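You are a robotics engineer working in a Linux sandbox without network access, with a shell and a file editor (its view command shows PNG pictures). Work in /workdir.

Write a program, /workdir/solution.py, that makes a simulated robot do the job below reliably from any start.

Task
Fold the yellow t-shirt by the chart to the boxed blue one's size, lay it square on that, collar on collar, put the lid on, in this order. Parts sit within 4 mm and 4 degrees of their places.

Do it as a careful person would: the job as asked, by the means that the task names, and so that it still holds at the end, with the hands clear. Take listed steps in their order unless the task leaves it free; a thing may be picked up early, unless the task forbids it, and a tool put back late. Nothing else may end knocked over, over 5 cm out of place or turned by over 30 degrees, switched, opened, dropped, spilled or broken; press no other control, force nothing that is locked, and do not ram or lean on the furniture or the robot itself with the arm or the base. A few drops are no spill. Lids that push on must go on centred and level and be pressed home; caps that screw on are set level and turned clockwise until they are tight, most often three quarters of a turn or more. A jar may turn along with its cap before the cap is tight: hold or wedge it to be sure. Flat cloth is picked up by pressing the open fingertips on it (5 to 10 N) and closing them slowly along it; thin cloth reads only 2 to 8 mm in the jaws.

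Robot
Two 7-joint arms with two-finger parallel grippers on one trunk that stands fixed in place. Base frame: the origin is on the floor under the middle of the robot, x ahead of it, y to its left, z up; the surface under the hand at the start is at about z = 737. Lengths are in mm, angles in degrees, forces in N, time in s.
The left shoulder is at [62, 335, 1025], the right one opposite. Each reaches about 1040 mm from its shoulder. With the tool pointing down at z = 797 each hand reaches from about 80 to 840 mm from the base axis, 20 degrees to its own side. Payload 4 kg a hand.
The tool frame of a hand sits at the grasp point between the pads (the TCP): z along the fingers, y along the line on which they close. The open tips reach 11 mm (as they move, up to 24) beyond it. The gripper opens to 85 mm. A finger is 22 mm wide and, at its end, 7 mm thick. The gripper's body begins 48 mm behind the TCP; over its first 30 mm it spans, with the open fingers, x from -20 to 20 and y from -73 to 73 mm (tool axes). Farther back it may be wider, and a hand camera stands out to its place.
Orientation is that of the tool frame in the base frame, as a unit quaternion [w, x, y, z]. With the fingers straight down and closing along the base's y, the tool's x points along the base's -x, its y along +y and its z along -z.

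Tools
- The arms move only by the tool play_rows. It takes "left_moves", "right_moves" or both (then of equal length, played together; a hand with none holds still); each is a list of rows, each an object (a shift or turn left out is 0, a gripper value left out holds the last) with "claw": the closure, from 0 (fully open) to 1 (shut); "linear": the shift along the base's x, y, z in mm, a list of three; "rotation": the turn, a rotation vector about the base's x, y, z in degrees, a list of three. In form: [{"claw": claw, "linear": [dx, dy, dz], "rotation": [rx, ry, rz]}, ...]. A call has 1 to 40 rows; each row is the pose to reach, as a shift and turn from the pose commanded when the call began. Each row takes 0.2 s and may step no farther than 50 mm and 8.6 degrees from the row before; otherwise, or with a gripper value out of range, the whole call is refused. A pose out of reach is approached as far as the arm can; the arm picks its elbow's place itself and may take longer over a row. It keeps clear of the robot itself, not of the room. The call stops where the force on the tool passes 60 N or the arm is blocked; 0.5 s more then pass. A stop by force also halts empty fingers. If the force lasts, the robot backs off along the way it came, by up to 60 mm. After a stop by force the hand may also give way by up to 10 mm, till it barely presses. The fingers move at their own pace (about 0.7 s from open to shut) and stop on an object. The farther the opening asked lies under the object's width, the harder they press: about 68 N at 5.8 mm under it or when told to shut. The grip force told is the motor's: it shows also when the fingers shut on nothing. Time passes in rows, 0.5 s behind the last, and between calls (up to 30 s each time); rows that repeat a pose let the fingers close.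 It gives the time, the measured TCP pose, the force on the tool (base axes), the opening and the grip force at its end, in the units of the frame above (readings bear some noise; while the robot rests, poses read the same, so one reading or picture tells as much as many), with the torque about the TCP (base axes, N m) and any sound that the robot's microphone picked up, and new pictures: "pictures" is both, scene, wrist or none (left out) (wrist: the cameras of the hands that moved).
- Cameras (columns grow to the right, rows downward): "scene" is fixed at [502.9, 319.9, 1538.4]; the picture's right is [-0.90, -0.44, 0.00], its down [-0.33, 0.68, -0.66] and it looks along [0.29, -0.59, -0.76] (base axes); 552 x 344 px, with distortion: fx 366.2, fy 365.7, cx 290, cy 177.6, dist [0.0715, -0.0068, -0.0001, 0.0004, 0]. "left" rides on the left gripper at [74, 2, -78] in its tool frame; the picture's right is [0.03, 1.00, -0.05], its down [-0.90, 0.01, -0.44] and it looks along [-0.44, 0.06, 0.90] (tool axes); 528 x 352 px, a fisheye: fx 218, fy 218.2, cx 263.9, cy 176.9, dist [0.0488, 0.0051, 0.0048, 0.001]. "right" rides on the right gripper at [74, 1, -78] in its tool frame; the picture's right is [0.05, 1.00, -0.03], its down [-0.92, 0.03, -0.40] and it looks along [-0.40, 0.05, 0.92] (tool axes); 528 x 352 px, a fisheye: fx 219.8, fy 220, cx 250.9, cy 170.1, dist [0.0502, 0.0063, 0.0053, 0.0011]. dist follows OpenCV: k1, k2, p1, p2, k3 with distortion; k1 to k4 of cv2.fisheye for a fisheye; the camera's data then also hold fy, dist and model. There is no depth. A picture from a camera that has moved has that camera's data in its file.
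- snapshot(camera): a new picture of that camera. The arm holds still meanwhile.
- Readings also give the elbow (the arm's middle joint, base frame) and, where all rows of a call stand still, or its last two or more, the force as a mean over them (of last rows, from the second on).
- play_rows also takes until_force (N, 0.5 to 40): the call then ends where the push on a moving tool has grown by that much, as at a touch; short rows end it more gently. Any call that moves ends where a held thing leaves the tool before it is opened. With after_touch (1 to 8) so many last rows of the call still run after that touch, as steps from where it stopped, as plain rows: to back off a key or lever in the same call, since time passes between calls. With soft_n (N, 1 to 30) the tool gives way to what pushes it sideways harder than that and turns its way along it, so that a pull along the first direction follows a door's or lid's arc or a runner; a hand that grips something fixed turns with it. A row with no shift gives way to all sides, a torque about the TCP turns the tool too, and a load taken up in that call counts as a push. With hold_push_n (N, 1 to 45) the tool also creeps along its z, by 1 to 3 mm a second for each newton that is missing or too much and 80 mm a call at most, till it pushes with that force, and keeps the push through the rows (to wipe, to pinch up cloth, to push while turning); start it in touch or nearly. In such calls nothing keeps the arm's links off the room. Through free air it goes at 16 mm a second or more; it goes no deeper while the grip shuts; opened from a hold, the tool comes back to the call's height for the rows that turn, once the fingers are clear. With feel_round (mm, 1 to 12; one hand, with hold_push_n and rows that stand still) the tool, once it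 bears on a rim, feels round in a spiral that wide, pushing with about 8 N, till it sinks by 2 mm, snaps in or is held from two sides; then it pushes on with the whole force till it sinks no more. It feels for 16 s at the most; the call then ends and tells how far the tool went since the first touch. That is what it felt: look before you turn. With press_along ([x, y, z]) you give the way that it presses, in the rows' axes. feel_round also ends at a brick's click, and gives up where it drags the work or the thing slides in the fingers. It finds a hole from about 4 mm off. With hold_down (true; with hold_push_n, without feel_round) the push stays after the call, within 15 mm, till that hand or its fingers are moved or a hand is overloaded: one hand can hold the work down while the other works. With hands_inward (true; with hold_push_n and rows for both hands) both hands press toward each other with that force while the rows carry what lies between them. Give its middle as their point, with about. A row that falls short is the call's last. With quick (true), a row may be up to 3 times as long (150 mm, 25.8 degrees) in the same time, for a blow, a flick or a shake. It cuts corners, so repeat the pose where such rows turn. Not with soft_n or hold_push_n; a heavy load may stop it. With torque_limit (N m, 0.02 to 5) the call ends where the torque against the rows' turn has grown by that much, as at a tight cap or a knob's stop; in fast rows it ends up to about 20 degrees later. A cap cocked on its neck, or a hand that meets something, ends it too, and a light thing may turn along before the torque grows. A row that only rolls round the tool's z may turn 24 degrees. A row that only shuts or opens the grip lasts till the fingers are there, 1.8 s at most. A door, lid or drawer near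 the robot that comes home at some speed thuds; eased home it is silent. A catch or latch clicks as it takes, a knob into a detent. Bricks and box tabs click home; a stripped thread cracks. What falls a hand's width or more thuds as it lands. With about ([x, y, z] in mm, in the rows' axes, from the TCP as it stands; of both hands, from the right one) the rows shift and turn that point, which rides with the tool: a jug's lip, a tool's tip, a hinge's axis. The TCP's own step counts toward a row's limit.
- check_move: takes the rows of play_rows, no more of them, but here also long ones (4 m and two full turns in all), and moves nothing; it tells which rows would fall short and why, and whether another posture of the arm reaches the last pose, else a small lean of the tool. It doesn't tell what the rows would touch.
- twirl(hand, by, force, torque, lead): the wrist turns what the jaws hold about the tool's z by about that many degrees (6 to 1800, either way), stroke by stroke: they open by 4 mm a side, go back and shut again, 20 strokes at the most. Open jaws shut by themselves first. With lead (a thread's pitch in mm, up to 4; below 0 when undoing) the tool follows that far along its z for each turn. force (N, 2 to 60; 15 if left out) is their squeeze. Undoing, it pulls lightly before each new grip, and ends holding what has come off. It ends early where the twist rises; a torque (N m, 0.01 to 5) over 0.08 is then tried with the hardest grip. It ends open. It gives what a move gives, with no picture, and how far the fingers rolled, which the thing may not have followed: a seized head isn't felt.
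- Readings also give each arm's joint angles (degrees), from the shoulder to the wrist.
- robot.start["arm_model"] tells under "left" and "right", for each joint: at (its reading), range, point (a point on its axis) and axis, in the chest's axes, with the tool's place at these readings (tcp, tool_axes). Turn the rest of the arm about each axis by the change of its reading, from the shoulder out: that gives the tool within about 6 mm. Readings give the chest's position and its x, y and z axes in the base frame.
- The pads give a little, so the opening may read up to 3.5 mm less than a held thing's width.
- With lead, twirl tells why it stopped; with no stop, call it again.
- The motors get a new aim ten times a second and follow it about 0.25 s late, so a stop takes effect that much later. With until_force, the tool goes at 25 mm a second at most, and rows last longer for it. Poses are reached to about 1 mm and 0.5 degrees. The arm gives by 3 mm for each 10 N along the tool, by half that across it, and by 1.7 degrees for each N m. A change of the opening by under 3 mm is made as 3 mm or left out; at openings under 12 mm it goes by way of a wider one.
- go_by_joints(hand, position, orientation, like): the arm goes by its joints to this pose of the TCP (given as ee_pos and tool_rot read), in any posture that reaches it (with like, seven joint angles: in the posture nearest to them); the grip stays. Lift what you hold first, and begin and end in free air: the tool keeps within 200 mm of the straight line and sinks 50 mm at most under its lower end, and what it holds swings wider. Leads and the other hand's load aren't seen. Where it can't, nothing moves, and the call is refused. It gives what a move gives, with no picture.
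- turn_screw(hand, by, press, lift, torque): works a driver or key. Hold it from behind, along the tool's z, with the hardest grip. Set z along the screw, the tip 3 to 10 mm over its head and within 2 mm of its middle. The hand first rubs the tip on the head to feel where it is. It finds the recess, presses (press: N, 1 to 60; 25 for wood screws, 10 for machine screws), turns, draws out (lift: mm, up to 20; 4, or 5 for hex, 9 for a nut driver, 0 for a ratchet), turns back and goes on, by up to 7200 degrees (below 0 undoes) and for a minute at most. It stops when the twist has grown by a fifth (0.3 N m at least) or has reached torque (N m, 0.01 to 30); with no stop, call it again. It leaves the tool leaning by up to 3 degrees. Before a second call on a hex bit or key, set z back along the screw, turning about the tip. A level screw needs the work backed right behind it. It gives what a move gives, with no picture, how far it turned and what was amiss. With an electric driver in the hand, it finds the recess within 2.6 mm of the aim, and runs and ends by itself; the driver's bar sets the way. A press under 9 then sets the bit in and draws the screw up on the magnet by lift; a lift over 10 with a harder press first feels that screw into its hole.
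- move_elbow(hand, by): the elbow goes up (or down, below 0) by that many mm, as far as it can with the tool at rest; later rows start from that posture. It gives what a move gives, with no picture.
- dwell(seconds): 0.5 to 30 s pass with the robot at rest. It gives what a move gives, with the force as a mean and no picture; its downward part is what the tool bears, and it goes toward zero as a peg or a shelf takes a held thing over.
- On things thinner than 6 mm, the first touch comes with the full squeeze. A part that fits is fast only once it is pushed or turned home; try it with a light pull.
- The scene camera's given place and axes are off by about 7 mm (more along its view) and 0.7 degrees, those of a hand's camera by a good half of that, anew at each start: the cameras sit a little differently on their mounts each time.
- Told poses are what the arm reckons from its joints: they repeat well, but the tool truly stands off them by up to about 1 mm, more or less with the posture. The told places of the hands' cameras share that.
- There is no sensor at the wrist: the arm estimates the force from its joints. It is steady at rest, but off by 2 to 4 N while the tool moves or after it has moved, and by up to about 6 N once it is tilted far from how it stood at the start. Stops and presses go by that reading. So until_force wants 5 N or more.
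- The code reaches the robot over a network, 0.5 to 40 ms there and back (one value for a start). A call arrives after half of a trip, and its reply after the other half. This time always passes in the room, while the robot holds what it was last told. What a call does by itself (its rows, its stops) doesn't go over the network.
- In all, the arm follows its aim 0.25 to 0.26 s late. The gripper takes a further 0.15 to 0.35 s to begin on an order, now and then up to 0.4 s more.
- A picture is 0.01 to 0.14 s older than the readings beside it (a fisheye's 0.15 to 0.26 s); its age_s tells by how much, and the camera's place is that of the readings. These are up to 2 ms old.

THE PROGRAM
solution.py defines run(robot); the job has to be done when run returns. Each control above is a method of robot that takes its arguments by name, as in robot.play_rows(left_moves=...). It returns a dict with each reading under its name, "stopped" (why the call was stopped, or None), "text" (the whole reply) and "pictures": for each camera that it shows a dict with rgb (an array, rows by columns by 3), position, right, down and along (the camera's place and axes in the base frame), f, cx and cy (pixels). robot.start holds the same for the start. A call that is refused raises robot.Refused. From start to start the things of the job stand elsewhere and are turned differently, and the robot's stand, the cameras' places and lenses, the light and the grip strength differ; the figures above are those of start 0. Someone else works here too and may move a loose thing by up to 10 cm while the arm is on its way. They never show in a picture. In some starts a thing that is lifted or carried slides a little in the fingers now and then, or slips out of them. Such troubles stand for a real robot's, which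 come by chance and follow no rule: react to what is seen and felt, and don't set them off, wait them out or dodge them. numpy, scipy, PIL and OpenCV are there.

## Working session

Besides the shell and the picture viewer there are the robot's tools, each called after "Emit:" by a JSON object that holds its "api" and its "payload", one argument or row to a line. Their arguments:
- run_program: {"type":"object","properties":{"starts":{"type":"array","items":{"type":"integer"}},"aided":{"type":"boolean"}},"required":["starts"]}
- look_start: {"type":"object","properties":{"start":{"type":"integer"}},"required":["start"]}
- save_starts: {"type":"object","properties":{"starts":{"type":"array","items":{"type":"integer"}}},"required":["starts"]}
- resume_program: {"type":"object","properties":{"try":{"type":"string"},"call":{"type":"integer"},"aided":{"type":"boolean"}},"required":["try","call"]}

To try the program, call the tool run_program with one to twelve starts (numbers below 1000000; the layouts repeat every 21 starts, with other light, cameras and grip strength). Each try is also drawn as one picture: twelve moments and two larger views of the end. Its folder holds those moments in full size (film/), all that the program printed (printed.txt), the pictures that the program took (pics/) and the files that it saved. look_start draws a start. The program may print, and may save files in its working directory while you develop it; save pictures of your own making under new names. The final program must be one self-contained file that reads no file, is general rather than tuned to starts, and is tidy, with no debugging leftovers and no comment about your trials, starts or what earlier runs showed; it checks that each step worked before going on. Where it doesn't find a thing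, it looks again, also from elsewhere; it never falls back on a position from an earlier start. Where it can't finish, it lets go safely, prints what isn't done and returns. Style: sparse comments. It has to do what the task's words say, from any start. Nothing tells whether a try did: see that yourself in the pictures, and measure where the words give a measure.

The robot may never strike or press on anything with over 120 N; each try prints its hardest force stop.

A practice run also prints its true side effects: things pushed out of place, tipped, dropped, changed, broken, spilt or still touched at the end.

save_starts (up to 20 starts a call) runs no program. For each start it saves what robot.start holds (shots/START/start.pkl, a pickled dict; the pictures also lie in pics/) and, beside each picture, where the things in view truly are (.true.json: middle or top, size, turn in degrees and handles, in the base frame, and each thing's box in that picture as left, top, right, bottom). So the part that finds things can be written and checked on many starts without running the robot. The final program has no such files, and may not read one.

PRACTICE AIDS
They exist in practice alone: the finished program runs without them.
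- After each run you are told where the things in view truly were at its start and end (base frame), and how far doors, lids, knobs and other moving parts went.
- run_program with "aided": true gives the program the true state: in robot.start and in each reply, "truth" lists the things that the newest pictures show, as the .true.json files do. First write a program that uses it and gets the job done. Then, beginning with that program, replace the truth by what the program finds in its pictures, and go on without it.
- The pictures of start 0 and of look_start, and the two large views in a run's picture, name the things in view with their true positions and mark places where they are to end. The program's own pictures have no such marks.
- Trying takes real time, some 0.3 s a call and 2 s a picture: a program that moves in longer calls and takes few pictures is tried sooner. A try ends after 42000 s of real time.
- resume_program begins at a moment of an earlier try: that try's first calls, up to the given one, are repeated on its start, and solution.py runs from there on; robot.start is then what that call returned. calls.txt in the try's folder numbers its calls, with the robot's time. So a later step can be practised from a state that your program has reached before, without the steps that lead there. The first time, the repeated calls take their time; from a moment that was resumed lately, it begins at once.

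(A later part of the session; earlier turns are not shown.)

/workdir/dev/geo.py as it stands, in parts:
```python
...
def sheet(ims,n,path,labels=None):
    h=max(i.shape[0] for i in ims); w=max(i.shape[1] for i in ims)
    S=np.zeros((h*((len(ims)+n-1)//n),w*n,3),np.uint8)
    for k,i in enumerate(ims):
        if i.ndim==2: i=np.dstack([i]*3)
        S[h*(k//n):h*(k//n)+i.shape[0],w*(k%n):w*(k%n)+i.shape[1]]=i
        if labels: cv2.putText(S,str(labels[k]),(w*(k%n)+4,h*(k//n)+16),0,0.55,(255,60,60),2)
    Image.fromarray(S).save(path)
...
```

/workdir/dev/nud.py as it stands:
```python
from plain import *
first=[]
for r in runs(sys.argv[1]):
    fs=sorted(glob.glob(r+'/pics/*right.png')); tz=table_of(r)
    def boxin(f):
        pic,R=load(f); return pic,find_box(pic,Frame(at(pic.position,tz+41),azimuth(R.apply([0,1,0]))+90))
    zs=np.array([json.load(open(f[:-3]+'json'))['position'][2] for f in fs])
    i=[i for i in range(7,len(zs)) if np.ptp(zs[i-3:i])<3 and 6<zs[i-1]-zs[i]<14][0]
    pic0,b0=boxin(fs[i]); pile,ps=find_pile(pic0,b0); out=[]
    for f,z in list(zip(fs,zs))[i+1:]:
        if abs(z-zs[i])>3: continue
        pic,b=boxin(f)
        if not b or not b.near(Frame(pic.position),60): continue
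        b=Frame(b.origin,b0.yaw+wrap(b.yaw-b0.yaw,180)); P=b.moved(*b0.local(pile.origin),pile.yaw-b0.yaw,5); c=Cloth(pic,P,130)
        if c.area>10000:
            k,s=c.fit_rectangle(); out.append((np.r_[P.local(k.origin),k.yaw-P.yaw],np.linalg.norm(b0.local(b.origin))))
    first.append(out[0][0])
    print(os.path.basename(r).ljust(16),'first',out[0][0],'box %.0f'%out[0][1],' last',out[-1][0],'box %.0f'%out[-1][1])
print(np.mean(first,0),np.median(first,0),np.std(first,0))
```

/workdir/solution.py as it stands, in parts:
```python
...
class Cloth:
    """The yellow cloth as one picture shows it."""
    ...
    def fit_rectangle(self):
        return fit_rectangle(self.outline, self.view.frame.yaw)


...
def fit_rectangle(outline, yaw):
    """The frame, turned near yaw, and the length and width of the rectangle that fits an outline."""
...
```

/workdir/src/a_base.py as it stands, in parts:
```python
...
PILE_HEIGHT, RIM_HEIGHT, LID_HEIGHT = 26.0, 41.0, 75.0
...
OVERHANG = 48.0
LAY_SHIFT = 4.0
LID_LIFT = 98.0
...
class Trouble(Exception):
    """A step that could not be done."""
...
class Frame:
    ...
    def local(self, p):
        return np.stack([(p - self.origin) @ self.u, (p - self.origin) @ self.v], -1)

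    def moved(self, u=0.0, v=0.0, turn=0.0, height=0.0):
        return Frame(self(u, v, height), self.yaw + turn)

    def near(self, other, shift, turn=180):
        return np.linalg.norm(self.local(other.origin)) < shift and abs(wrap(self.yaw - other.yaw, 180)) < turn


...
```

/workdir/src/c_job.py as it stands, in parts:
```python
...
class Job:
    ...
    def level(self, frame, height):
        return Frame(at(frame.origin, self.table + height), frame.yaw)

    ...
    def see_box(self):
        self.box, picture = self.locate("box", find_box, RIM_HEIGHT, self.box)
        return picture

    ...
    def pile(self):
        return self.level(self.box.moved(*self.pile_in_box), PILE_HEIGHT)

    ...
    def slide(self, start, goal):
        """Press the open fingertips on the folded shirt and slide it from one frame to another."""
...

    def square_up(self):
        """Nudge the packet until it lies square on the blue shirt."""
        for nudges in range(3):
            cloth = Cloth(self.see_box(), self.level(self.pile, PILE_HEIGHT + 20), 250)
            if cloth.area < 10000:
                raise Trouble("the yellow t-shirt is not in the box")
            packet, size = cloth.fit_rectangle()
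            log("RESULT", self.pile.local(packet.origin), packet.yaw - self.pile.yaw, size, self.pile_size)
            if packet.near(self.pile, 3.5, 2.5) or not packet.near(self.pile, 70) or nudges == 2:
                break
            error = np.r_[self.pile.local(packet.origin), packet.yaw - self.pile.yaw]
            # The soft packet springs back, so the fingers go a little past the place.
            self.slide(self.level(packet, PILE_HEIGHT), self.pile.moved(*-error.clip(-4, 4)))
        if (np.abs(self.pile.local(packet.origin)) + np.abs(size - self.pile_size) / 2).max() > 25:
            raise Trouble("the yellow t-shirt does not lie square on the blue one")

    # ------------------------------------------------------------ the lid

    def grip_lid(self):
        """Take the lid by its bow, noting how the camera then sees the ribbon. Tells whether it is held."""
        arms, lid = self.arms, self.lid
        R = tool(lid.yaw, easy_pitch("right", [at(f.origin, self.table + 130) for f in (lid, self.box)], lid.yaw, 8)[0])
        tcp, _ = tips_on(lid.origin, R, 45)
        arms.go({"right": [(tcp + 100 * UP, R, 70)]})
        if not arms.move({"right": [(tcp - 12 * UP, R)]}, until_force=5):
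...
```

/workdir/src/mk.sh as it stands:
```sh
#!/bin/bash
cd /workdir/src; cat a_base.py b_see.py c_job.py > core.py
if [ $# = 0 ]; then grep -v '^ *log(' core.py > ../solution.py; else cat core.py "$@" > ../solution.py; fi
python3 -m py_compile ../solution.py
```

```bash
cd /workdir/runs && for r in 036_*; do echo $r; awk '/>>> square_up/{f=1} f' $r/log.txt | grep -A1 'slide:' | grep -v '^--' | grep right | cut -c1-90 | tail -6; done | head -70; cat ../src/res.py; grep -n "" 039_start210006/calls.txt | sed -n 112,135p
```

```text
036_start15
       right [ 692.5 -220.5  809.1] F [-2.1, -1.0, 1.6] o 70.1 0.1 q [ -2  62 -31  56  29 
       right [ 692.3 -220.3  777.6] F [-1.9, -0.8, 5.7] o 70.1 0.4 q [ -3  64 -32  57  31 
       right [ 687.7 -226.5  777.2] F [0.5, 1.0, 3.7] o 70.1 0.8 q [ -3  63 -30  60  30  6
036_start16
       right [ 615.1 -309.8  787.3] F [0.9, 0.1, 1.9] o 70.3 0.7 q [ -2  49  -7  82   7  5
       right [ 610.2 -316.6  787.4] F [1.0, 0.8, 1.9] o 70.3 0.1 q [ -2  49  -6  83   6  4
       right [ 607.3 -314.5  815.5] F [0.1, -1.2, -1.3] o 70.3 0.1 q [ -2  46  -6  83   6 
#113 [1177s t=196.4] slide:959 stop=stopped in row 1 (right hand): the force on the tool c
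       right [ 607.5 -314.6  784.9] F [0.0, -1.7, 4.0] o 70.3 0.7 q [ -2  48  -6  84   6  
       right [ 607.  -322.1  784.4] F [1.3, -0.9, 1.8] o 70.3 0.7 q [ -3  48  -6  84   6  
036_start19
       right [ 395.6 -588.2  812. ] F [-2.2, -0.7, 2.0] o 70.4 0.1 q [-39  34  -2 109   1 
       right [ 395.5 -588.3  781.2] F [-1.9, -0.5, 5.9] o 70.4 1.1 q [-39  38  -2 110   1 
       right [ 389.4 -591.9  780.4] F [-1.3, 0.6, 5.1] o 70.4 0.8 q [-40  38  -2 111   2  
036_start23
036_start3
036_start41
036_start60
       right [ 559.8 -364.2  822.5] F [-0.5, -0.6, 0.4] o 70.5 0.1 q [ 2 40 10 93 -9 48 -3
       right [ 559.4 -364.1  791.1] F [-0.4, 0.4, 4.1] o 70.7 0.8 q [  2  43  10  94 -10  
       right [ 565.1 -362.2  790.7] F [-2.5, 0.4, 3.4] o 70.7 1.1 q [  2  44  10  93 -10  
036_start61
       right [ 393.6 -593.6  812.6] F [-0.1, -0.2, 0.1] o 70.0 0.2 q [-40  34  -3 109   3 
       right [ 394.  -594.   781.8] F [0.0, 1.4, 4.3] o 70.4 1.0 q [-40  38  -2 110   3  3
       right [ 391.2 -588.6  781.3] F [0.2, -0.8, 2.7] o 70.4 0.7 q [-41  37  -4 112   5  
036_start65
       right [ 754.9 -286.3  811.4] F [0.3, 0.9, 0.1] o 70.0 0.1 q [ -5  71 -36  33  34  8
       right [ 754.6 -286.6  780. ] F [0.1, 2.1, 2.7] o 70.0 0.5 q [ -5  73 -37  35  36  7
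       right [ 743.7 -284.8  779. ] F [-0.3, 1.3, 2.2] o 70.0 0.5 q [ -6  71 -36  41  35  
036_start69
       right [ 674.3 -261.4  819.1] F [-1.0, -0.9, -0.9] o 70.0 0.1 q [ -3  56 -20  63  18
       right [ 675.2 -260.8  788.6] F [-1.0, -1.9, 2.8] o 70.0 0.5 q [ -2  58 -19  64  19 
       right [ 681.  -262.7  787.7] F [-2.7, 0.0, 2.7] o 70.0 0.5 q [ -2  59 -19  62  19  
036_start7
       right [ 389.2 -581.4  820.1] F [0.4, 1.1, -0.2] o 70.0 0.0 q [-23  33  20 111 -17  
       right [ 389.2 -581.9  789.4] F [-0.6, 0.7, 1.7] o 70.0 0.3 q [-25  37  18 113 -20  
       right [ 394.8 -579.1  788.9] F [-2.2, 0.3, 3.2] o 70.0 1.2 q [-24  37  18 112 -19  
036_start71
       right [ 654.9 -309.4  808.2] F [-0.5, -0.6, 2.5] o 70.4 0.0 q [ -6  53 -17  70  16 
       right [ 654.6 -309.7  777.7] F [1.8, -0.4, 3.7] o 70.4 0.4 q [ -6  55 -16  72  16  
       right [ 663.8 -303.8  776.6] F [-0.8, 1.0, 4.3] o 70.4 0.1 q [ -5  57 -16  69  17  
       right [ 663.2 -303.1  809.6] F [0.9, 0.9, 3.9] o 70.4 0.4 q [ -5  54 -16  68  16  5
       right [ 662.3 -303.9  776.2] F [-0.6, 0.9, 4.1] o 70.4 0.6 q [ -6  56 -17  70  18  
       right [ 668.6 -301.3  775.8] F [-3.0, 1.2, 4.8] o 70.4 0.4 q [ -6  57 -17  68  18  

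def restore(robot, name):
    """Job with the state of the run whose calls match this moment."""
    import glob
    for run in sorted(glob.glob(f"/workdir/runs/{name}")):
        for line in open(run + "/calls.txt"):
            n, t = line.split()[:2]
            f = f"{run}/state{int(n):03d}.pk"
            if abs(float(t) - robot.start["t"]) < 0.11 and glob.glob(f):
                g = glob.glob(f"{run}/p{int(n):03d}_right.pkl")
                if g and np.linalg.norm(_pickle.load(open(g[0], "rb"))[1][0] - robot.start["right_ee_pos"]) > 3: continue
                job = Job.__new__(Job); job.arms = Arms(robot)
                state, job.arms.camera_error = _pickle.load(open(f, "rb"))
                for k, v in state.items():
                    setattr(job, k, Frame(*v[1:]) if isinstance(v, tuple) and isinstance(v[0], str) else v)
                log("restored", f); job.source = run
                return job
    raise SystemExit("no state")

def watch(job, label):
    job.arms.picture("left", job.arms.call("snapshot", camera="left")); Y = TRUTH["yellow"]; F = job.pile
    P = np.array([tips_of(*job.arms.pose("right")), Y["centre"], Y["neck"]] + Y["own_corners"][:2])
    log("WATCH", _N[0], label, np.c_[F.local(P), P[:, 2] - F.origin[2]].round().tolist())
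112:112 199.5 s play_rows
113:113 202.4 s play_rows
114:114 203.4 s dwell
115:115 203.4 s snapshot
116:116 205.3 s play_rows
117:117 207.2 s play_rows
118:118 208.1 s play_rows
119:119 209.6 s play_rows
120:120 211.0 s play_rows
121:121 212.0 s dwell
122:122 212.0 s snapshot
123:123 213.1 s play_rows
124:124 214.1 s dwell
125:125 214.1 s snapshot
126:126 216.0 s play_rows
127:127 217.8 s play_rows
128:128 218.5 s play_rows
129:129 220.0 s play_rows
130:130 221.4 s play_rows
131:131 222.4 s dwell
132:132 222.4 s snapshot
133:133 223.5 s play_rows
134:134 224.5 s dwell
135:135 224.5 s snapshot
```

```bash
cd /workdir/src && python3 - <<'E'
s=open('c_job.py').read()
a=s.index('    def square_up(self):'); b=s.index('    # ------------------------------------------------------------ the lid')
s=s[:a]+'''    def square_up(self):
        """Nudge the packet until it lies square on the blue shirt, or until the box slides along with it."""
        place = None
        for nudges in range(3):
            cloth = Cloth(self.see_box(), self.level(self.pile, PILE_HEIGHT + 20), 250)
            if cloth.area < 10000:
                raise Trouble("the yellow t-shirt is not in the box")
            (packet, size), place = cloth.fit_rectangle(), place or self.box
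            log("RESULT", self.pile.local(packet.origin), packet.yaw - self.pile.yaw, size, self.pile_size)
            may_nudge = nudges < 2 and packet.near(self.pile, 70) and self.box.near(place, 5)
            if packet.near(self.pile, 3.8, 3) or not may_nudge:
                break
            start = self.level(packet, PILE_HEIGHT)
            error = np.r_[start.local(self.pile.origin), self.pile.yaw - start.yaw]
            # The soft packet springs back, so the fingers go a little past the place.
            self.slide(start, start.moved(*(error + error.clip(-4, 4)).clip(-22, 22)))
        if (np.abs(self.pile.local(packet.origin)) + np.abs(size - self.pile_size) / 2).max() > 25:
            raise Trouble("the yellow t-shirt does not lie square on the blue one")

'''+s[b:]
open('c_job.py','w').write(s)
E
sed -i 's/^LAY_SHIFT = 4.0/LAY_SHIFT = 2.0/' a_base.py; ./mk.sh; cd ..; awk 'length>120' solution.py; diff <(cat src/old/{a,b,c}037.py | grep -v '^ *log(') solution.py
```

```text
22c22
< LAY_SHIFT = 4.0
---
> LAY_SHIFT = 2.0
1020c1020,1021
<         """Nudge the packet until it lies square on the blue shirt."""
---
>         """Nudge the packet until it lies square on the blue shirt, or until the box slides along with it."""
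>         place = None
1025,1026c1026,1028
<             packet, size = cloth.fit_rectangle()
<             if packet.near(self.pile, 3.5, 2.5) or not packet.near(self.pile, 70) or nudges == 2:
---
>             (packet, size), place = cloth.fit_rectangle(), place or self.box
>             may_nudge = nudges < 2 and packet.near(self.pile, 70) and self.box.near(place, 5)
>             if packet.near(self.pile, 3.8, 3) or not may_nudge:
1028c1030,1031
<             error = np.r_[self.pile.local(packet.origin), packet.yaw - self.pile.yaw]
---
>             start = self.level(packet, PILE_HEIGHT)
>             error = np.r_[start.local(self.pile.origin), self.pile.yaw - start.yaw]
1030c1033
<             self.slide(self.level(packet, PILE_HEIGHT), self.pile.moved(*-error.clip(-4, 4)))
---
>             self.slide(start, start.moved(*(error + error.clip(-4, 4)).clip(-22, 22)))
```

Emit:
{"api": "run_program", "payload": {
  "starts": [420000,420002,420006,420009,420013,420014,420015,420016,420017,420018,420019,420020]
}}

```text
start 420000: the program ran to its end; ended at 223 s after 132 calls; force stops 0; side effects: none; picture: runs/040_start420000/film.png
truly, at the start (base frame, mm): yellow baby t-shirt middle [732.0, 55.0, 740.0], its own corners (two of the hem, then the upper outer ends) [[552.0, -65.0, 748.0], [552.0, 187.0, 741.0], [824.0, 262.0, 740.0], [809.0, -155.0, 738.0]], the middle of its top edge [891.0, 51.0, 739.0], 100% lying open; white bow lid middle [622.0, -568.0, 789.0], turned -85.0 degrees; folded blue baby t-shirt middle [659.0, -270.0, 754.0]; baby gift box middle [661.0, -269.0, 757.0], turned -94.0 degrees
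truly, at the end (base frame, mm): yellow baby t-shirt middle [649.0, -268.0, 778.0], its own corners (two of the hem, then the upper outer ends) [[732.0, -241.0, 772.0], [720.0, -321.0, 770.0], [673.0, -230.0, 785.0], [656.0, -300.0, 777.0]], the middle of its top edge [742.0, -275.0, 767.0], 29% lying open; white bow lid middle [663.0, -269.0, 793.0], turned -94.0 degrees; baby gift box middle [661.0, -269.0, 757.0], turned -94.0 degrees

start 420002: the program ran to its end; ended at 270 s after 162 calls; force stops 0; side effects: none; picture: runs/040_start420002/film.png
truly, at the start (base frame, mm): yellow baby t-shirt middle [742.0, 72.0, 738.0], its own corners (two of the hem, then the upper outer ends) [[558.0, -49.0, 736.0], [572.0, 220.0, 738.0], [856.0, 256.0, 737.0], [829.0, -127.0, 736.0]], the middle of its top edge [877.0, 37.0, 736.0], 96% lying open; white bow lid middle [703.0, -567.0, 787.0], turned -81.0 degrees
truly, at the end (base frame, mm): yellow baby t-shirt middle [742.0, -285.0, 772.0], its own corners (two of the hem, then the upper outer ends) [[825.0, -200.0, 765.0], [837.0, -295.0, 767.0], [745.0, -259.0, 774.0], [753.0, -312.0, 765.0]], the middle of its top edge [824.0, -254.0, 775.0], 28% lying open; white bow lid middle [750.0, -282.0, 791.0], turned -72.0 degrees; folded blue baby t-shirt middle [748.0, -283.0, 750.0]; baby gift box middle [750.0, -282.0, 755.0], turned -72.0 degrees

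start 420006: the program ran to its end; ended at 261 s after 158 calls; force stops 0; side effects: none; picture: runs/040_start420006/film.png
truly, at the start (base frame, mm): yellow baby t-shirt middle [718.0, 85.0, 746.0], its own corners (two of the hem, then the upper outer ends) [[524.0, -30.0, 744.0], [618.0, 137.0, 765.0], [807.0, 291.0, 743.0], [790.0, -125.0, 745.0]], the middle of its top edge [872.0, 80.0, 744.0], 95% lying open; white bow lid middle [670.0, -517.0, 793.0], turned -76.0 degrees
truly, at the end (base frame, mm): yellow baby t-shirt middle [669.0, -261.0, 779.0], its own corners (two of the hem, then the upper outer ends) [[767.0, -208.0, 774.0], [755.0, -339.0, 763.0], [666.0, -228.0, 780.0], [672.0, -287.0, 772.0]], the middle of its top edge [755.0, -259.0, 781.0], 28% lying open; white bow lid middle [678.0, -261.0, 797.0], turned -93.0 degrees; folded blue baby t-shirt middle [676.0, -262.0, 758.0]; baby gift box middle [679.0, -261.0, 762.0], turned -93.0 degrees

start 420009: the program ran to its end; ended at 215 s after 128 calls; force stops 0; side effects: none; picture: runs/040_start420009/film.png
truly, at the start (base frame, mm): yellow baby t-shirt middle [713.0, -17.0, 751.0], its own corners (two of the hem, then the upper outer ends) [[506.0, -108.0, 750.0], [567.0, 125.0, 750.0], [841.0, 169.0, 751.0], [755.0, -240.0, 752.0]], the middle of its top edge [870.0, -50.0, 750.0], 100% lying open; white bow lid middle [587.0, -611.0, 800.0], turned -85.0 degrees; folded blue baby t-shirt middle [624.0, -375.0, 765.0]; baby gift box middle [626.0, -374.0, 769.0], turned -89.0 degrees
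truly, at the end (base frame, mm): yellow baby t-shirt middle [612.0, -372.0, 789.0], its own corners (two of the hem, then the upper outer ends) [[688.0, -326.0, 786.0], [695.0, -424.0, 782.0], [619.0, -340.0, 792.0], [627.0, -425.0, 787.0]], the middle of its top edge [711.0, -372.0, 779.0], 28% lying open; white bow lid middle [626.0, -374.0, 804.0], turned -89.0 degrees; folded blue baby t-shirt middle [624.0, -375.0, 765.0]; baby gift box middle [626.0, -374.0, 769.0], turned -89.0 degrees

start 420013: the program ran to its end; ended at 241 s after 140 calls; force stops 0; side effects: none; picture: runs/040_start420013/film.png
truly, at the start (base frame, mm): yellow baby t-shirt middle [733.0, -98.0, 749.0], its own corners (two of the hem, then the upper outer ends) [[606.0, -91.0, 754.0], [584.0, 70.0, 750.0], [864.0, 83.0, 748.0], [768.0, -323.0, 748.0]], the middle of its top edge [888.0, -137.0, 747.0], 100% lying open; white bow lid middle [529.0, -688.0, 795.0], turned -103.0 degrees; folded blue baby t-shirt middle [657.0, -458.0, 762.0]; baby gift box middle [659.0, -457.0, 765.0], turned -99.0 degrees
truly, at the end (base frame, mm): yellow baby t-shirt middle [646.0, -454.0, 784.0], its own corners (two of the hem, then the upper outer ends) [[741.0, -437.0, 779.0], [721.0, -509.0, 780.0], [654.0, -427.0, 789.0], [649.0, -492.0, 784.0]], the middle of its top edge [736.0, -479.0, 784.0], 28% lying open; white bow lid middle [660.0, -458.0, 799.0], turned -99.0 degrees; folded blue baby t-shirt middle [658.0, -458.0, 761.0]; baby gift box middle [660.0, -457.0, 765.0], turned -99.0 degrees

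start 420014: the program ran to its end; ended at 232 s after 136 calls; force stops 0; side effects: none; picture: runs/040_start420014/film.png
truly, at the start (base frame, mm): yellow baby t-shirt middle [706.0, 53.0, 740.0], its own corners (two of the hem, then the upper outer ends) [[514.0, -68.0, 740.0], [534.0, 201.0, 742.0], [809.0, 256.0, 741.0], [778.0, -162.0, 741.0]], the middle of its top edge [866.0, 42.0, 739.0], 100% lying open; white bow lid middle [686.0, -591.0, 788.0], turned -79.0 degrees; folded blue baby t-shirt middle [642.0, -334.0, 754.0]; baby gift box middle [643.0, -332.0, 757.0], turned -58.0 degrees
truly, at the end (base frame, mm): yellow baby t-shirt middle [632.0, -337.0, 775.0], its own corners (two of the hem, then the upper outer ends) [[690.0, -267.0, 773.0], [711.0, -325.0, 773.0], [621.0, -300.0, 770.0], [661.0, -369.0, 769.0]], the middle of its top edge [713.0, -297.0, 774.0], 26% lying open; white bow lid middle [643.0, -332.0, 792.0], turned -58.0 degrees; folded blue baby t-shirt middle [642.0, -334.0, 753.0]; baby gift box middle [643.0, -332.0, 757.0], turned -58.0 degrees

start 420015: the program ran to its end; ended at 271 s after 157 calls; force stops 0; side effects: none; picture: runs/040_start420015/film.png
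truly, at the start (base frame, mm): yellow baby t-shirt middle [705.0, 144.0, 735.0], its own corners (two of the hem, then the upper outer ends) [[534.0, -3.0, 733.0], [518.0, 266.0, 736.0], [787.0, 347.0, 734.0], [822.0, -30.0, 734.0]], the middle of its top edge [854.0, 142.0, 736.0], 98% lying open; white bow lid middle [735.0, -464.0, 784.0], turned -76.0 degrees
truly, at the end (base frame, mm): yellow baby t-shirt middle [679.0, -228.0, 769.0], its own corners (two of the hem, then the upper outer ends) [[761.0, -166.0, 771.0], [763.0, -241.0, 764.0], [684.0, -187.0, 768.0], [694.0, -257.0, 764.0]], the middle of its top edge [766.0, -202.0, 766.0], 28% lying open; white bow lid middle [689.0, -227.0, 788.0], turned -76.0 degrees; baby gift box middle [689.0, -226.0, 752.0], turned -76.0 degrees

start 420016: the program ran to its end; ended at 222 s after 129 calls; force stops 0; side effects: none; picture: runs/040_start420016/film.png
truly, at the start (base frame, mm): yellow baby t-shirt middle [703.0, 24.0, 740.0], its own corners (two of the hem, then the upper outer ends) [[508.0, -88.0, 739.0], [547.0, 157.0, 740.0], [810.0, 222.0, 739.0], [767.0, -192.0, 741.0]], the middle of its top edge [863.0, 7.0, 739.0], 100% lying open; white bow lid middle [574.0, -619.0, 788.0], turned -103.0 degrees; folded blue baby t-shirt middle [616.0, -315.0, 754.0]; baby gift box middle [618.0, -314.0, 758.0], turned -105.0 degrees
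truly, at the end (base frame, mm): yellow baby t-shirt middle [608.0, -311.0, 776.0], its own corners (two of the hem, then the upper outer ends) [[703.0, -303.0, 775.0], [676.0, -382.0, 769.0], [624.0, -271.0, 777.0], [607.0, -347.0, 777.0]], the middle of its top edge [697.0, -339.0, 767.0], 27% lying open; white bow lid middle [619.0, -315.0, 792.0], turned -106.0 degrees; folded blue baby t-shirt middle [616.0, -315.0, 754.0]; baby gift box middle [618.0, -314.0, 758.0], turned -105.0 degrees

start 420017: the program ran to its end; ended at 253 s after 155 calls; force stops 0; side effects: none; picture: runs/040_start420017/film.png
truly, at the start (base frame, mm): yellow baby t-shirt middle [732.0, -78.0, 751.0], its own corners (two of the hem, then the upper outer ends) [[522.0, -161.0, 750.0], [592.0, 99.0, 752.0], [873.0, 99.0, 751.0], [771.0, -264.0, 759.0]], the middle of its top edge [885.0, -122.0, 750.0], 100% lying open; white bow lid middle [630.0, -701.0, 800.0], turned -98.0 degrees; folded blue baby t-shirt middle [589.0, -412.0, 764.0]; baby gift box middle [591.0, -412.0, 768.0], turned -114.0 degrees
truly, at the end (base frame, mm): yellow baby t-shirt middle [579.0, -405.0, 789.0], its own corners (two of the hem, then the upper outer ends) [[676.0, -395.0, 785.0], [625.0, -463.0, 780.0], [614.0, -367.0, 790.0], [575.0, -420.0, 780.0]], the middle of its top edge [664.0, -444.0, 776.0], 27% lying open; white bow lid middle [592.0, -412.0, 804.0], turned -114.0 degrees; folded blue baby t-shirt middle [589.0, -412.0, 764.0]; baby gift box middle [591.0, -412.0, 768.0], turned -114.0 degrees

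start 420018: the program ran to its end; ended at 282 s after 173 calls; force stops 0; side effects: none; picture: runs/040_start420018/film.png
truly, at the start (base frame, mm): yellow baby t-shirt middle [727.0, -61.0, 749.0], its own corners (two of the hem, then the upper outer ends) [[676.0, -111.0, 770.0], [571.0, 93.0, 761.0], [851.0, 122.0, 748.0], [755.0, -284.0, 746.0]], the middle of its top edge [874.0, -98.0, 747.0], 92% lying open; white bow lid middle [570.0, -663.0, 796.0], turned -95.0 degrees; folded blue baby t-shirt middle [567.0, -365.0, 762.0]; baby gift box middle [569.0, -365.0, 765.0], turned -106.0 degrees
truly, at the end (base frame, mm): yellow baby t-shirt middle [564.0, -365.0, 781.0], its own corners (two of the hem, then the upper outer ends) [[662.0, -347.0, 784.0], [633.0, -419.0, 781.0], [590.0, -337.0, 781.0], [563.0, -405.0, 776.0]], the middle of its top edge [648.0, -387.0, 779.0], 27% lying open; white bow lid middle [579.0, -368.0, 800.0], turned -106.0 degrees; folded blue baby t-shirt middle [578.0, -368.0, 761.0]; baby gift box middle [579.0, -367.0, 765.0], turned -106.0 degrees

start 420019: the program ran to its end; ended at 226 s after 132 calls; force stops 0; side effects: none; picture: runs/040_start420019/film.png
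truly, at the start (base frame, mm): yellow baby t-shirt middle [638.0, -296.0, 738.0], its own corners (two of the hem, then the upper outer ends) [[412.0, -305.0, 738.0], [564.0, -82.0, 741.0], [829.0, -173.0, 739.0], [593.0, -519.0, 739.0]], the middle of its top edge [771.0, -387.0, 738.0], 100% lying open; white bow lid middle [210.0, -791.0, 787.0], turned -117.0 degrees; folded blue baby t-shirt middle [396.0, -593.0, 752.0]; baby gift box middle [398.0, -593.0, 756.0], turned -118.0 degrees
truly, at the end (base frame, mm): yellow baby t-shirt middle [386.0, -585.0, 777.0], its own corners (two of the hem, then the upper outer ends) [[481.0, -587.0, 772.0], [437.0, -673.0, 777.0], [414.0, -550.0, 776.0], [375.0, -632.0, 777.0]], the middle of its top edge [463.0, -636.0, 768.0], 27% lying open; white bow lid middle [398.0, -593.0, 791.0], turned -118.0 degrees; baby gift box middle [398.0, -593.0, 756.0], turned -118.0 degrees

start 420020: the program ran to its end; ended at 239 s after 143 calls; force stops 0; side effects: none; picture: runs/040_start420020/film.png
truly, at the start (base frame, mm): yellow baby t-shirt middle [643.0, -275.0, 751.0], its own corners (two of the hem, then the upper outer ends) [[425.0, -286.0, 749.0], [572.0, -61.0, 752.0], [671.0, -210.0, 761.0], [612.0, -495.0, 750.0]], the middle of its top edge [784.0, -356.0, 749.0], 92% lying open; white bow lid middle [277.0, -769.0, 799.0], turned -159.0 degrees; folded blue baby t-shirt middle [456.0, -555.0, 764.0]; baby gift box middle [458.0, -555.0, 768.0], turned -121.0 degrees
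truly, at the end (base frame, mm): yellow baby t-shirt middle [451.0, -550.0, 788.0], its own corners (two of the hem, then the upper outer ends) [[548.0, -555.0, 781.0], [489.0, -636.0, 781.0], [484.0, -532.0, 795.0], [447.0, -585.0, 793.0]], the middle of its top edge [523.0, -606.0, 779.0], 27% lying open; white bow lid middle [459.0, -555.0, 803.0], turned -120.0 degrees; folded blue baby t-shirt middle [456.0, -555.0, 764.0]; baby gift box middle [458.0, -555.0, 768.0], turned -121.0 degrees
```

```bash
cd /workdir/dev; python3 nud.py '040_*'; python3 judge.py '040_*'; cat ../runs/040_*/printed.txt; cat > calls.py <<'E'
import glob,re,os,sys
for r in sorted(glob.glob('/workdir/runs/'+sys.argv[1])):
    L=[l.split()[-1] for l in open(r+'/calls.txt') if l[0].isdigit()]
    s=''.join({'play_rows':'p','dwell':'d','snapshot':'s','check_move':'C','go_by_joints':'J'}.get(x,'?') for x in L)
    print(os.path.basename(r).ljust(16),s.replace('dss','W').replace('ds','.'))
E
python3 calls.py '040_*'
```

```text
040_start420000  first [-0.9  1.1  0. ] box 0  last [-0.9  1.1  0.1] box 0
040_start420002  first [ 3.4 -2.1 -1.3] box 0  last [ 2.2 -0.2 -1.3] box 4
040_start420006  first [ 5.3 -0.5  3.3] box 0  last [2.6 1.6 1.3] box 6
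040_start420009  first [0.3 1.6 2.9] box 0  last [0.3 1.5 2.8] box 0
040_start420013  first [-0.9 -0.6 -2.4] box 1  last [-0.9 -0.8 -2.9] box 1
040_start420014  first [-0.2 -0.1 -4.2] box 1  last [-0.4  0.7 -2.1] box 1
040_start420015  first [ 5.6  1.3 -0. ] box 0  last [ 3.1  0.9 -0.3] box 7
040_start420016  first [ 2.4  1.8 -0.8] box 0  last [ 2.5  1.8 -0.9] box 0
040_start420017  first [-2.3  1.7 -1.1] box 0  last [-2.1  1.7 -1.1] box 0
040_start420018  first [-8.5  0.   0.3] box 0  last [-5.6 -0.4  0.5] box 9
040_start420019  first [-3.   0.1  2.1] box 1  last [-3.2  0.1  2. ] box 1
040_start420020  first [ 3.2 -0.2 -1.8] box 0  last [ 3.3 -0.1 -1.6] box 0
[ 0.4  0.3 -0.3] [ 0.   0.1 -0.4] [3.8 1.1 2.1]
040_start420000 off [-0.9  1.1] bb [3. 0.] 0.1 size [13.2  6.9] ext [23.7  9.9] past blue 14.9 own 9.2 [10  2  2  3] 
040_start420002 off [ 2.2 -0.2] bb [ 5. -0.] -1.3 size [5.2 6.1] ext [19.3  8.8] past blue 14.6 own 8.7 [10  8  2  1] 
040_start420006 off [2.6 1.6] bb [3. 1.] 1.3 size [2.1 2.7] ext [13.1  8.3] past blue 9.5 own 6.9 [8 7 4 5] 
040_start420009 off [0.3 1.5] bb [ 4. -0.] 2.8 size [17.1 -5.8] ext [33.1  0.2] past blue 20.5 own 9.9 [11  3  4  3] 
040_start420013 off [-0.9 -0.8] bb [3. 2.] -2.9 size [12.  1.] ext [22.3  7.6] past blue 14.1 own 7.2 [9 2 5 5] 
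040_start420014 off [-0.4  0.7] bb [4. 2.] -2.1 size [ 9.5 -8.4] ext [23.1 -3. ] past blue 15.6 own 9.7 [11  3  2  3] 
040_start420015 off [3.1 0.9] bb [5. 1.] -0.3 size [7.1 6.9] ext [18.4  9.5] past blue 14.2 own 7.7 [10  5  2  3] 
040_start420016 off [2.5 1.8] bb [6. 2.] -0.9 size [ 8.4 -4.2] ext [19.3 -1.6] past blue 15.6 own 8.3 [10  2  0  2] 
040_start420017 off [-2.1  1.7] bb [2. 1.] -1.1 size [ 14.1 -11.5] ext [26.4 -3.8] past blue 15.2 own 9.4 [12  4  2  8] 
040_start420018 off [-5.6 -0.4] bb [-3.  0.] 0.5 size [5.4 3.4] ext [16.3  6.1] past blue 11.2 own 8.4 [11  3  3  2] 
040_start420019 off [-3.2  0.1] bb [0. 0.] 2.0 size [13.4  3.1] ext [27.5 10.8] past blue 13.8 own 11.6 [14  5  5  3] 
040_start420020 off [ 3.3 -0.1] bb [7. 1.] -1.6 size [5.8 2.6] ext [16.9  5.2] past blue 15.4 own 10.6 [13  1  3  1] 
040_start420000  pp.pppp.p.p.p.p.p.p.p.CpWpppppp.p.CpWpppppp.p.CpWpppWpppp.p.ppppp.pJpppp.pppp.p.p.p.ppp.ppd.pdpppp.p
040_start420002  pp.pppp.p.p.p.p.p.p.p.CpWpppp.CpWpppppp.p.CpWpppppp.p.CpWpppWpppp.p.ppppp.pJpppp.pppp.ppppp.p.p.p.ppp.ppp.p.ppp.ppd.pdppp.p
040_start420006  pp.pppp.p.p.p.p.p.p.p.CpWpppp.CpWpppp.CpWpppppp.p.CpWpppppp.p.CpWpppWpppp.p.ppppp.pJpppp.pppp.ppppp.p.p.ppp.ppd.pdpppp.p
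040_start420009  pp.pppp.p.p.p.p.p.p.p.CpWpppppp.p.CpWpppppp.p.CpWpppWpppp.p.ppppp.pJpppp.pppp.p.p.ppp.ppd.pdppp.p
040_start420013  pp.pppp.p.p.p.p.p.p.p.CpWpppp.CpWpppppp.p.CpWpppppp.p.CpWpppWpppp.p.ppppp.pJpppp.pppp.p.p.ppp.ppd.pdpppp.p
040_start420014  pp.pppp.p.p.p.p.p.p.p.CpWpppppp.p.CpWpppppp.p.CpWpppWpppp.p.ppppp.pJpppp.pppp.ppppp.p.p.ppp.ppd.pdpppp.p
040_start420015  pp.pppp.p.p.p.p.p.p.p.CpWpppp.CpWpppp.CpWpppppp.p.CpWpppppp.p.CpWpppWpppp.p.ppppp.pJpppp.pppp.ppppp.p.p.ppp.ppd.pdppp.p
040_start420016  pp.pppp.p.p.p.p.p.p.p.CpWpppppp.p.CpWpppppp.p.CpWpppWpppp.p.ppppp.pJpppp.pppp.p.p.ppp.ppd.pdpppp.p
040_start420017  pp.pppp.p.p.p.p.p.p.p.CpWpppppp.p.CpWppppp.CpWpppp.CpWpppppp.p.CpWpppWpppp.p.ppppp.pJpppp.pppp.p.p.p.ppp.ppd.pdpppp.p
040_start420018  pp.pppp.p.p.p.p.p.p.p.CpWpppp.CpWpppppp.p.CpWpppppp.p.CpWpppWpppp.p.ppppp.pJpppp.pppp.ppppp.ppppp.p.p.ppp.ppdppp.p.p.ppp.ppd.pdpppp.p
040_start420019  pp.p.pppp.p.p.p.p.p.p.p.CpWpppppp.p.CpWpppppp.p.CpWpppWpppp.p.ppppp.pJpppp.pppp.p.p.ppp.ppd.pdpppp.p
040_start420020  pp.p.pppp.p.p.p.p.p.p.p.CpWpppp.CpWpppppp.p.CpWpppppp.p.CpWpppWpppp.p.ppppp.pJpppp.pppp.p.p.ppp.ppd.pdpppp.p
```

View /workdir/tmp/a.png

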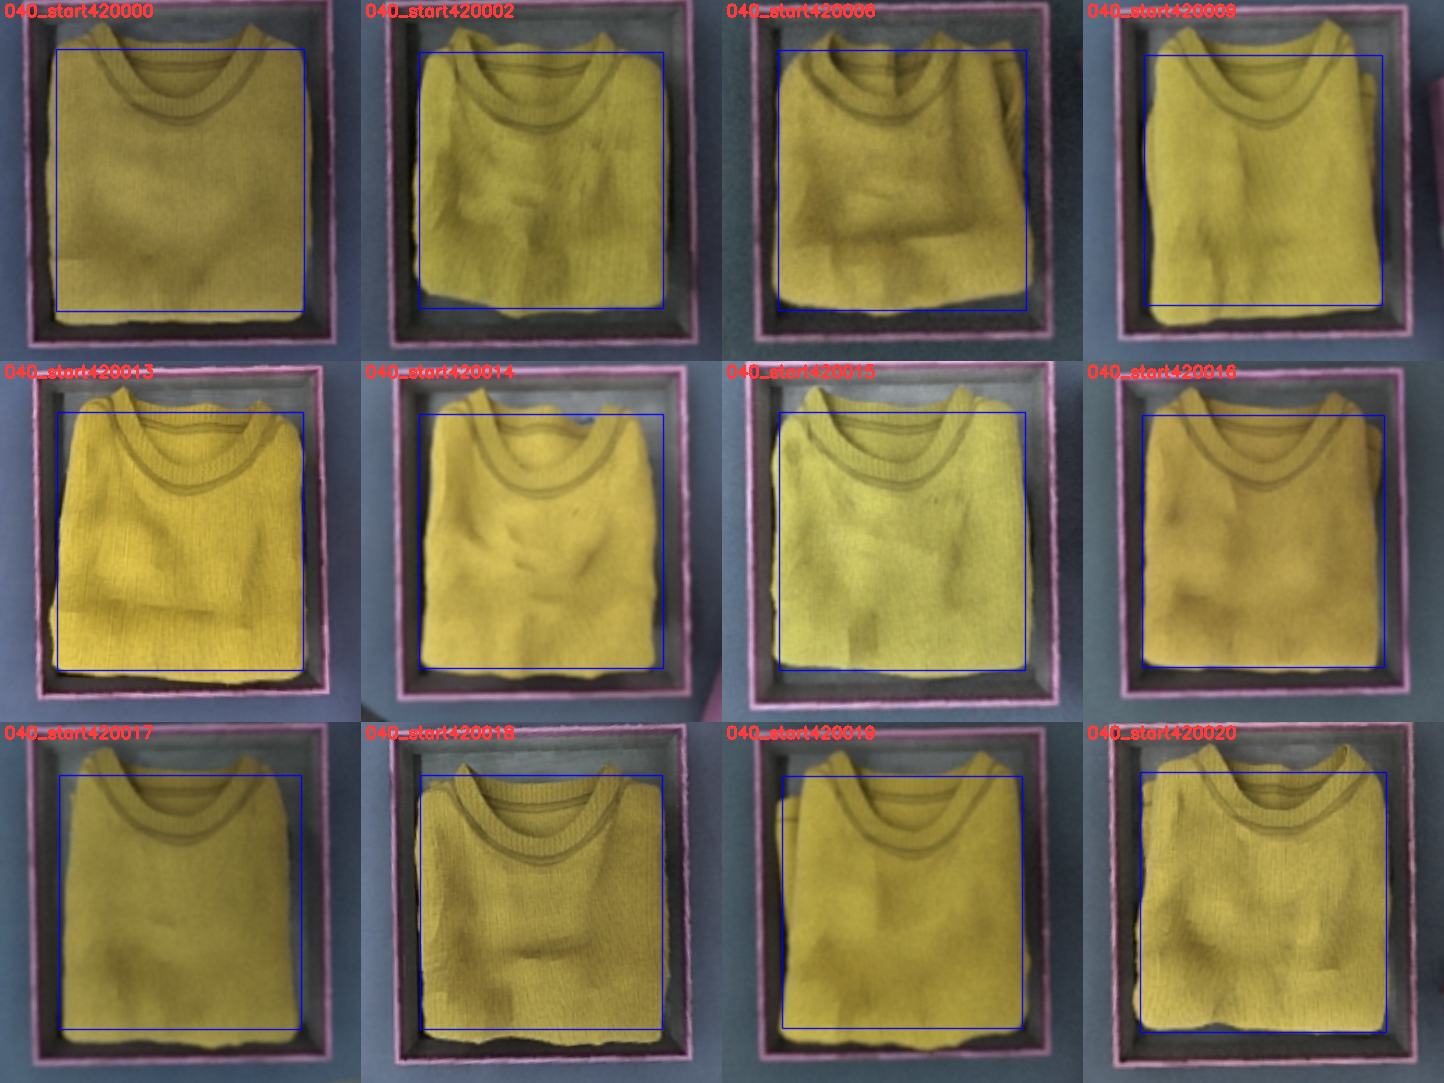

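```bash
cd /workdir/dev && python3 - <<'E'
import sys,glob,os
from geo import *
fs=[]
g=lambda r: sorted(glob.glob(f'/workdir/runs/{r}/pics/*right.png'))
fs+=g('040_start420002')[-6:-3]
fs+=g('040_start420018')[-7:-4]
fs+=g('040_start420017')[12:18]
sheet([np.array(Image.open(f).convert('RGB')) for f in fs],3,'/workdir/tmp/a.png',[f.split('/')[3]+' '+os.path.basename(f) for f in fs])
E
sed -n 48,66p ../runs/040_start420017/calls.txt | tr '\n' ';'
```

```text
48 74.2 s check_move;49 78.2 s play_rows;50 79.2 s dwell;51 79.2 s snapshot;52 79.2 s snapshot;53 82.3 s play_rows;54 84.3 s play_rows;55 86.0 s play_rows;56 88.0 s play_rows;57 90.8 s play_rows;58 91.8 s dwell;59 91.8 s snapshot;60 93.2 s check_move;61 97.1 s play_rows;62 98.1 s dwell;63 98.1 s snapshot;64 98.1 s snapshot;65 101.2 s play_rows;66 102.9 s play_rows;
```

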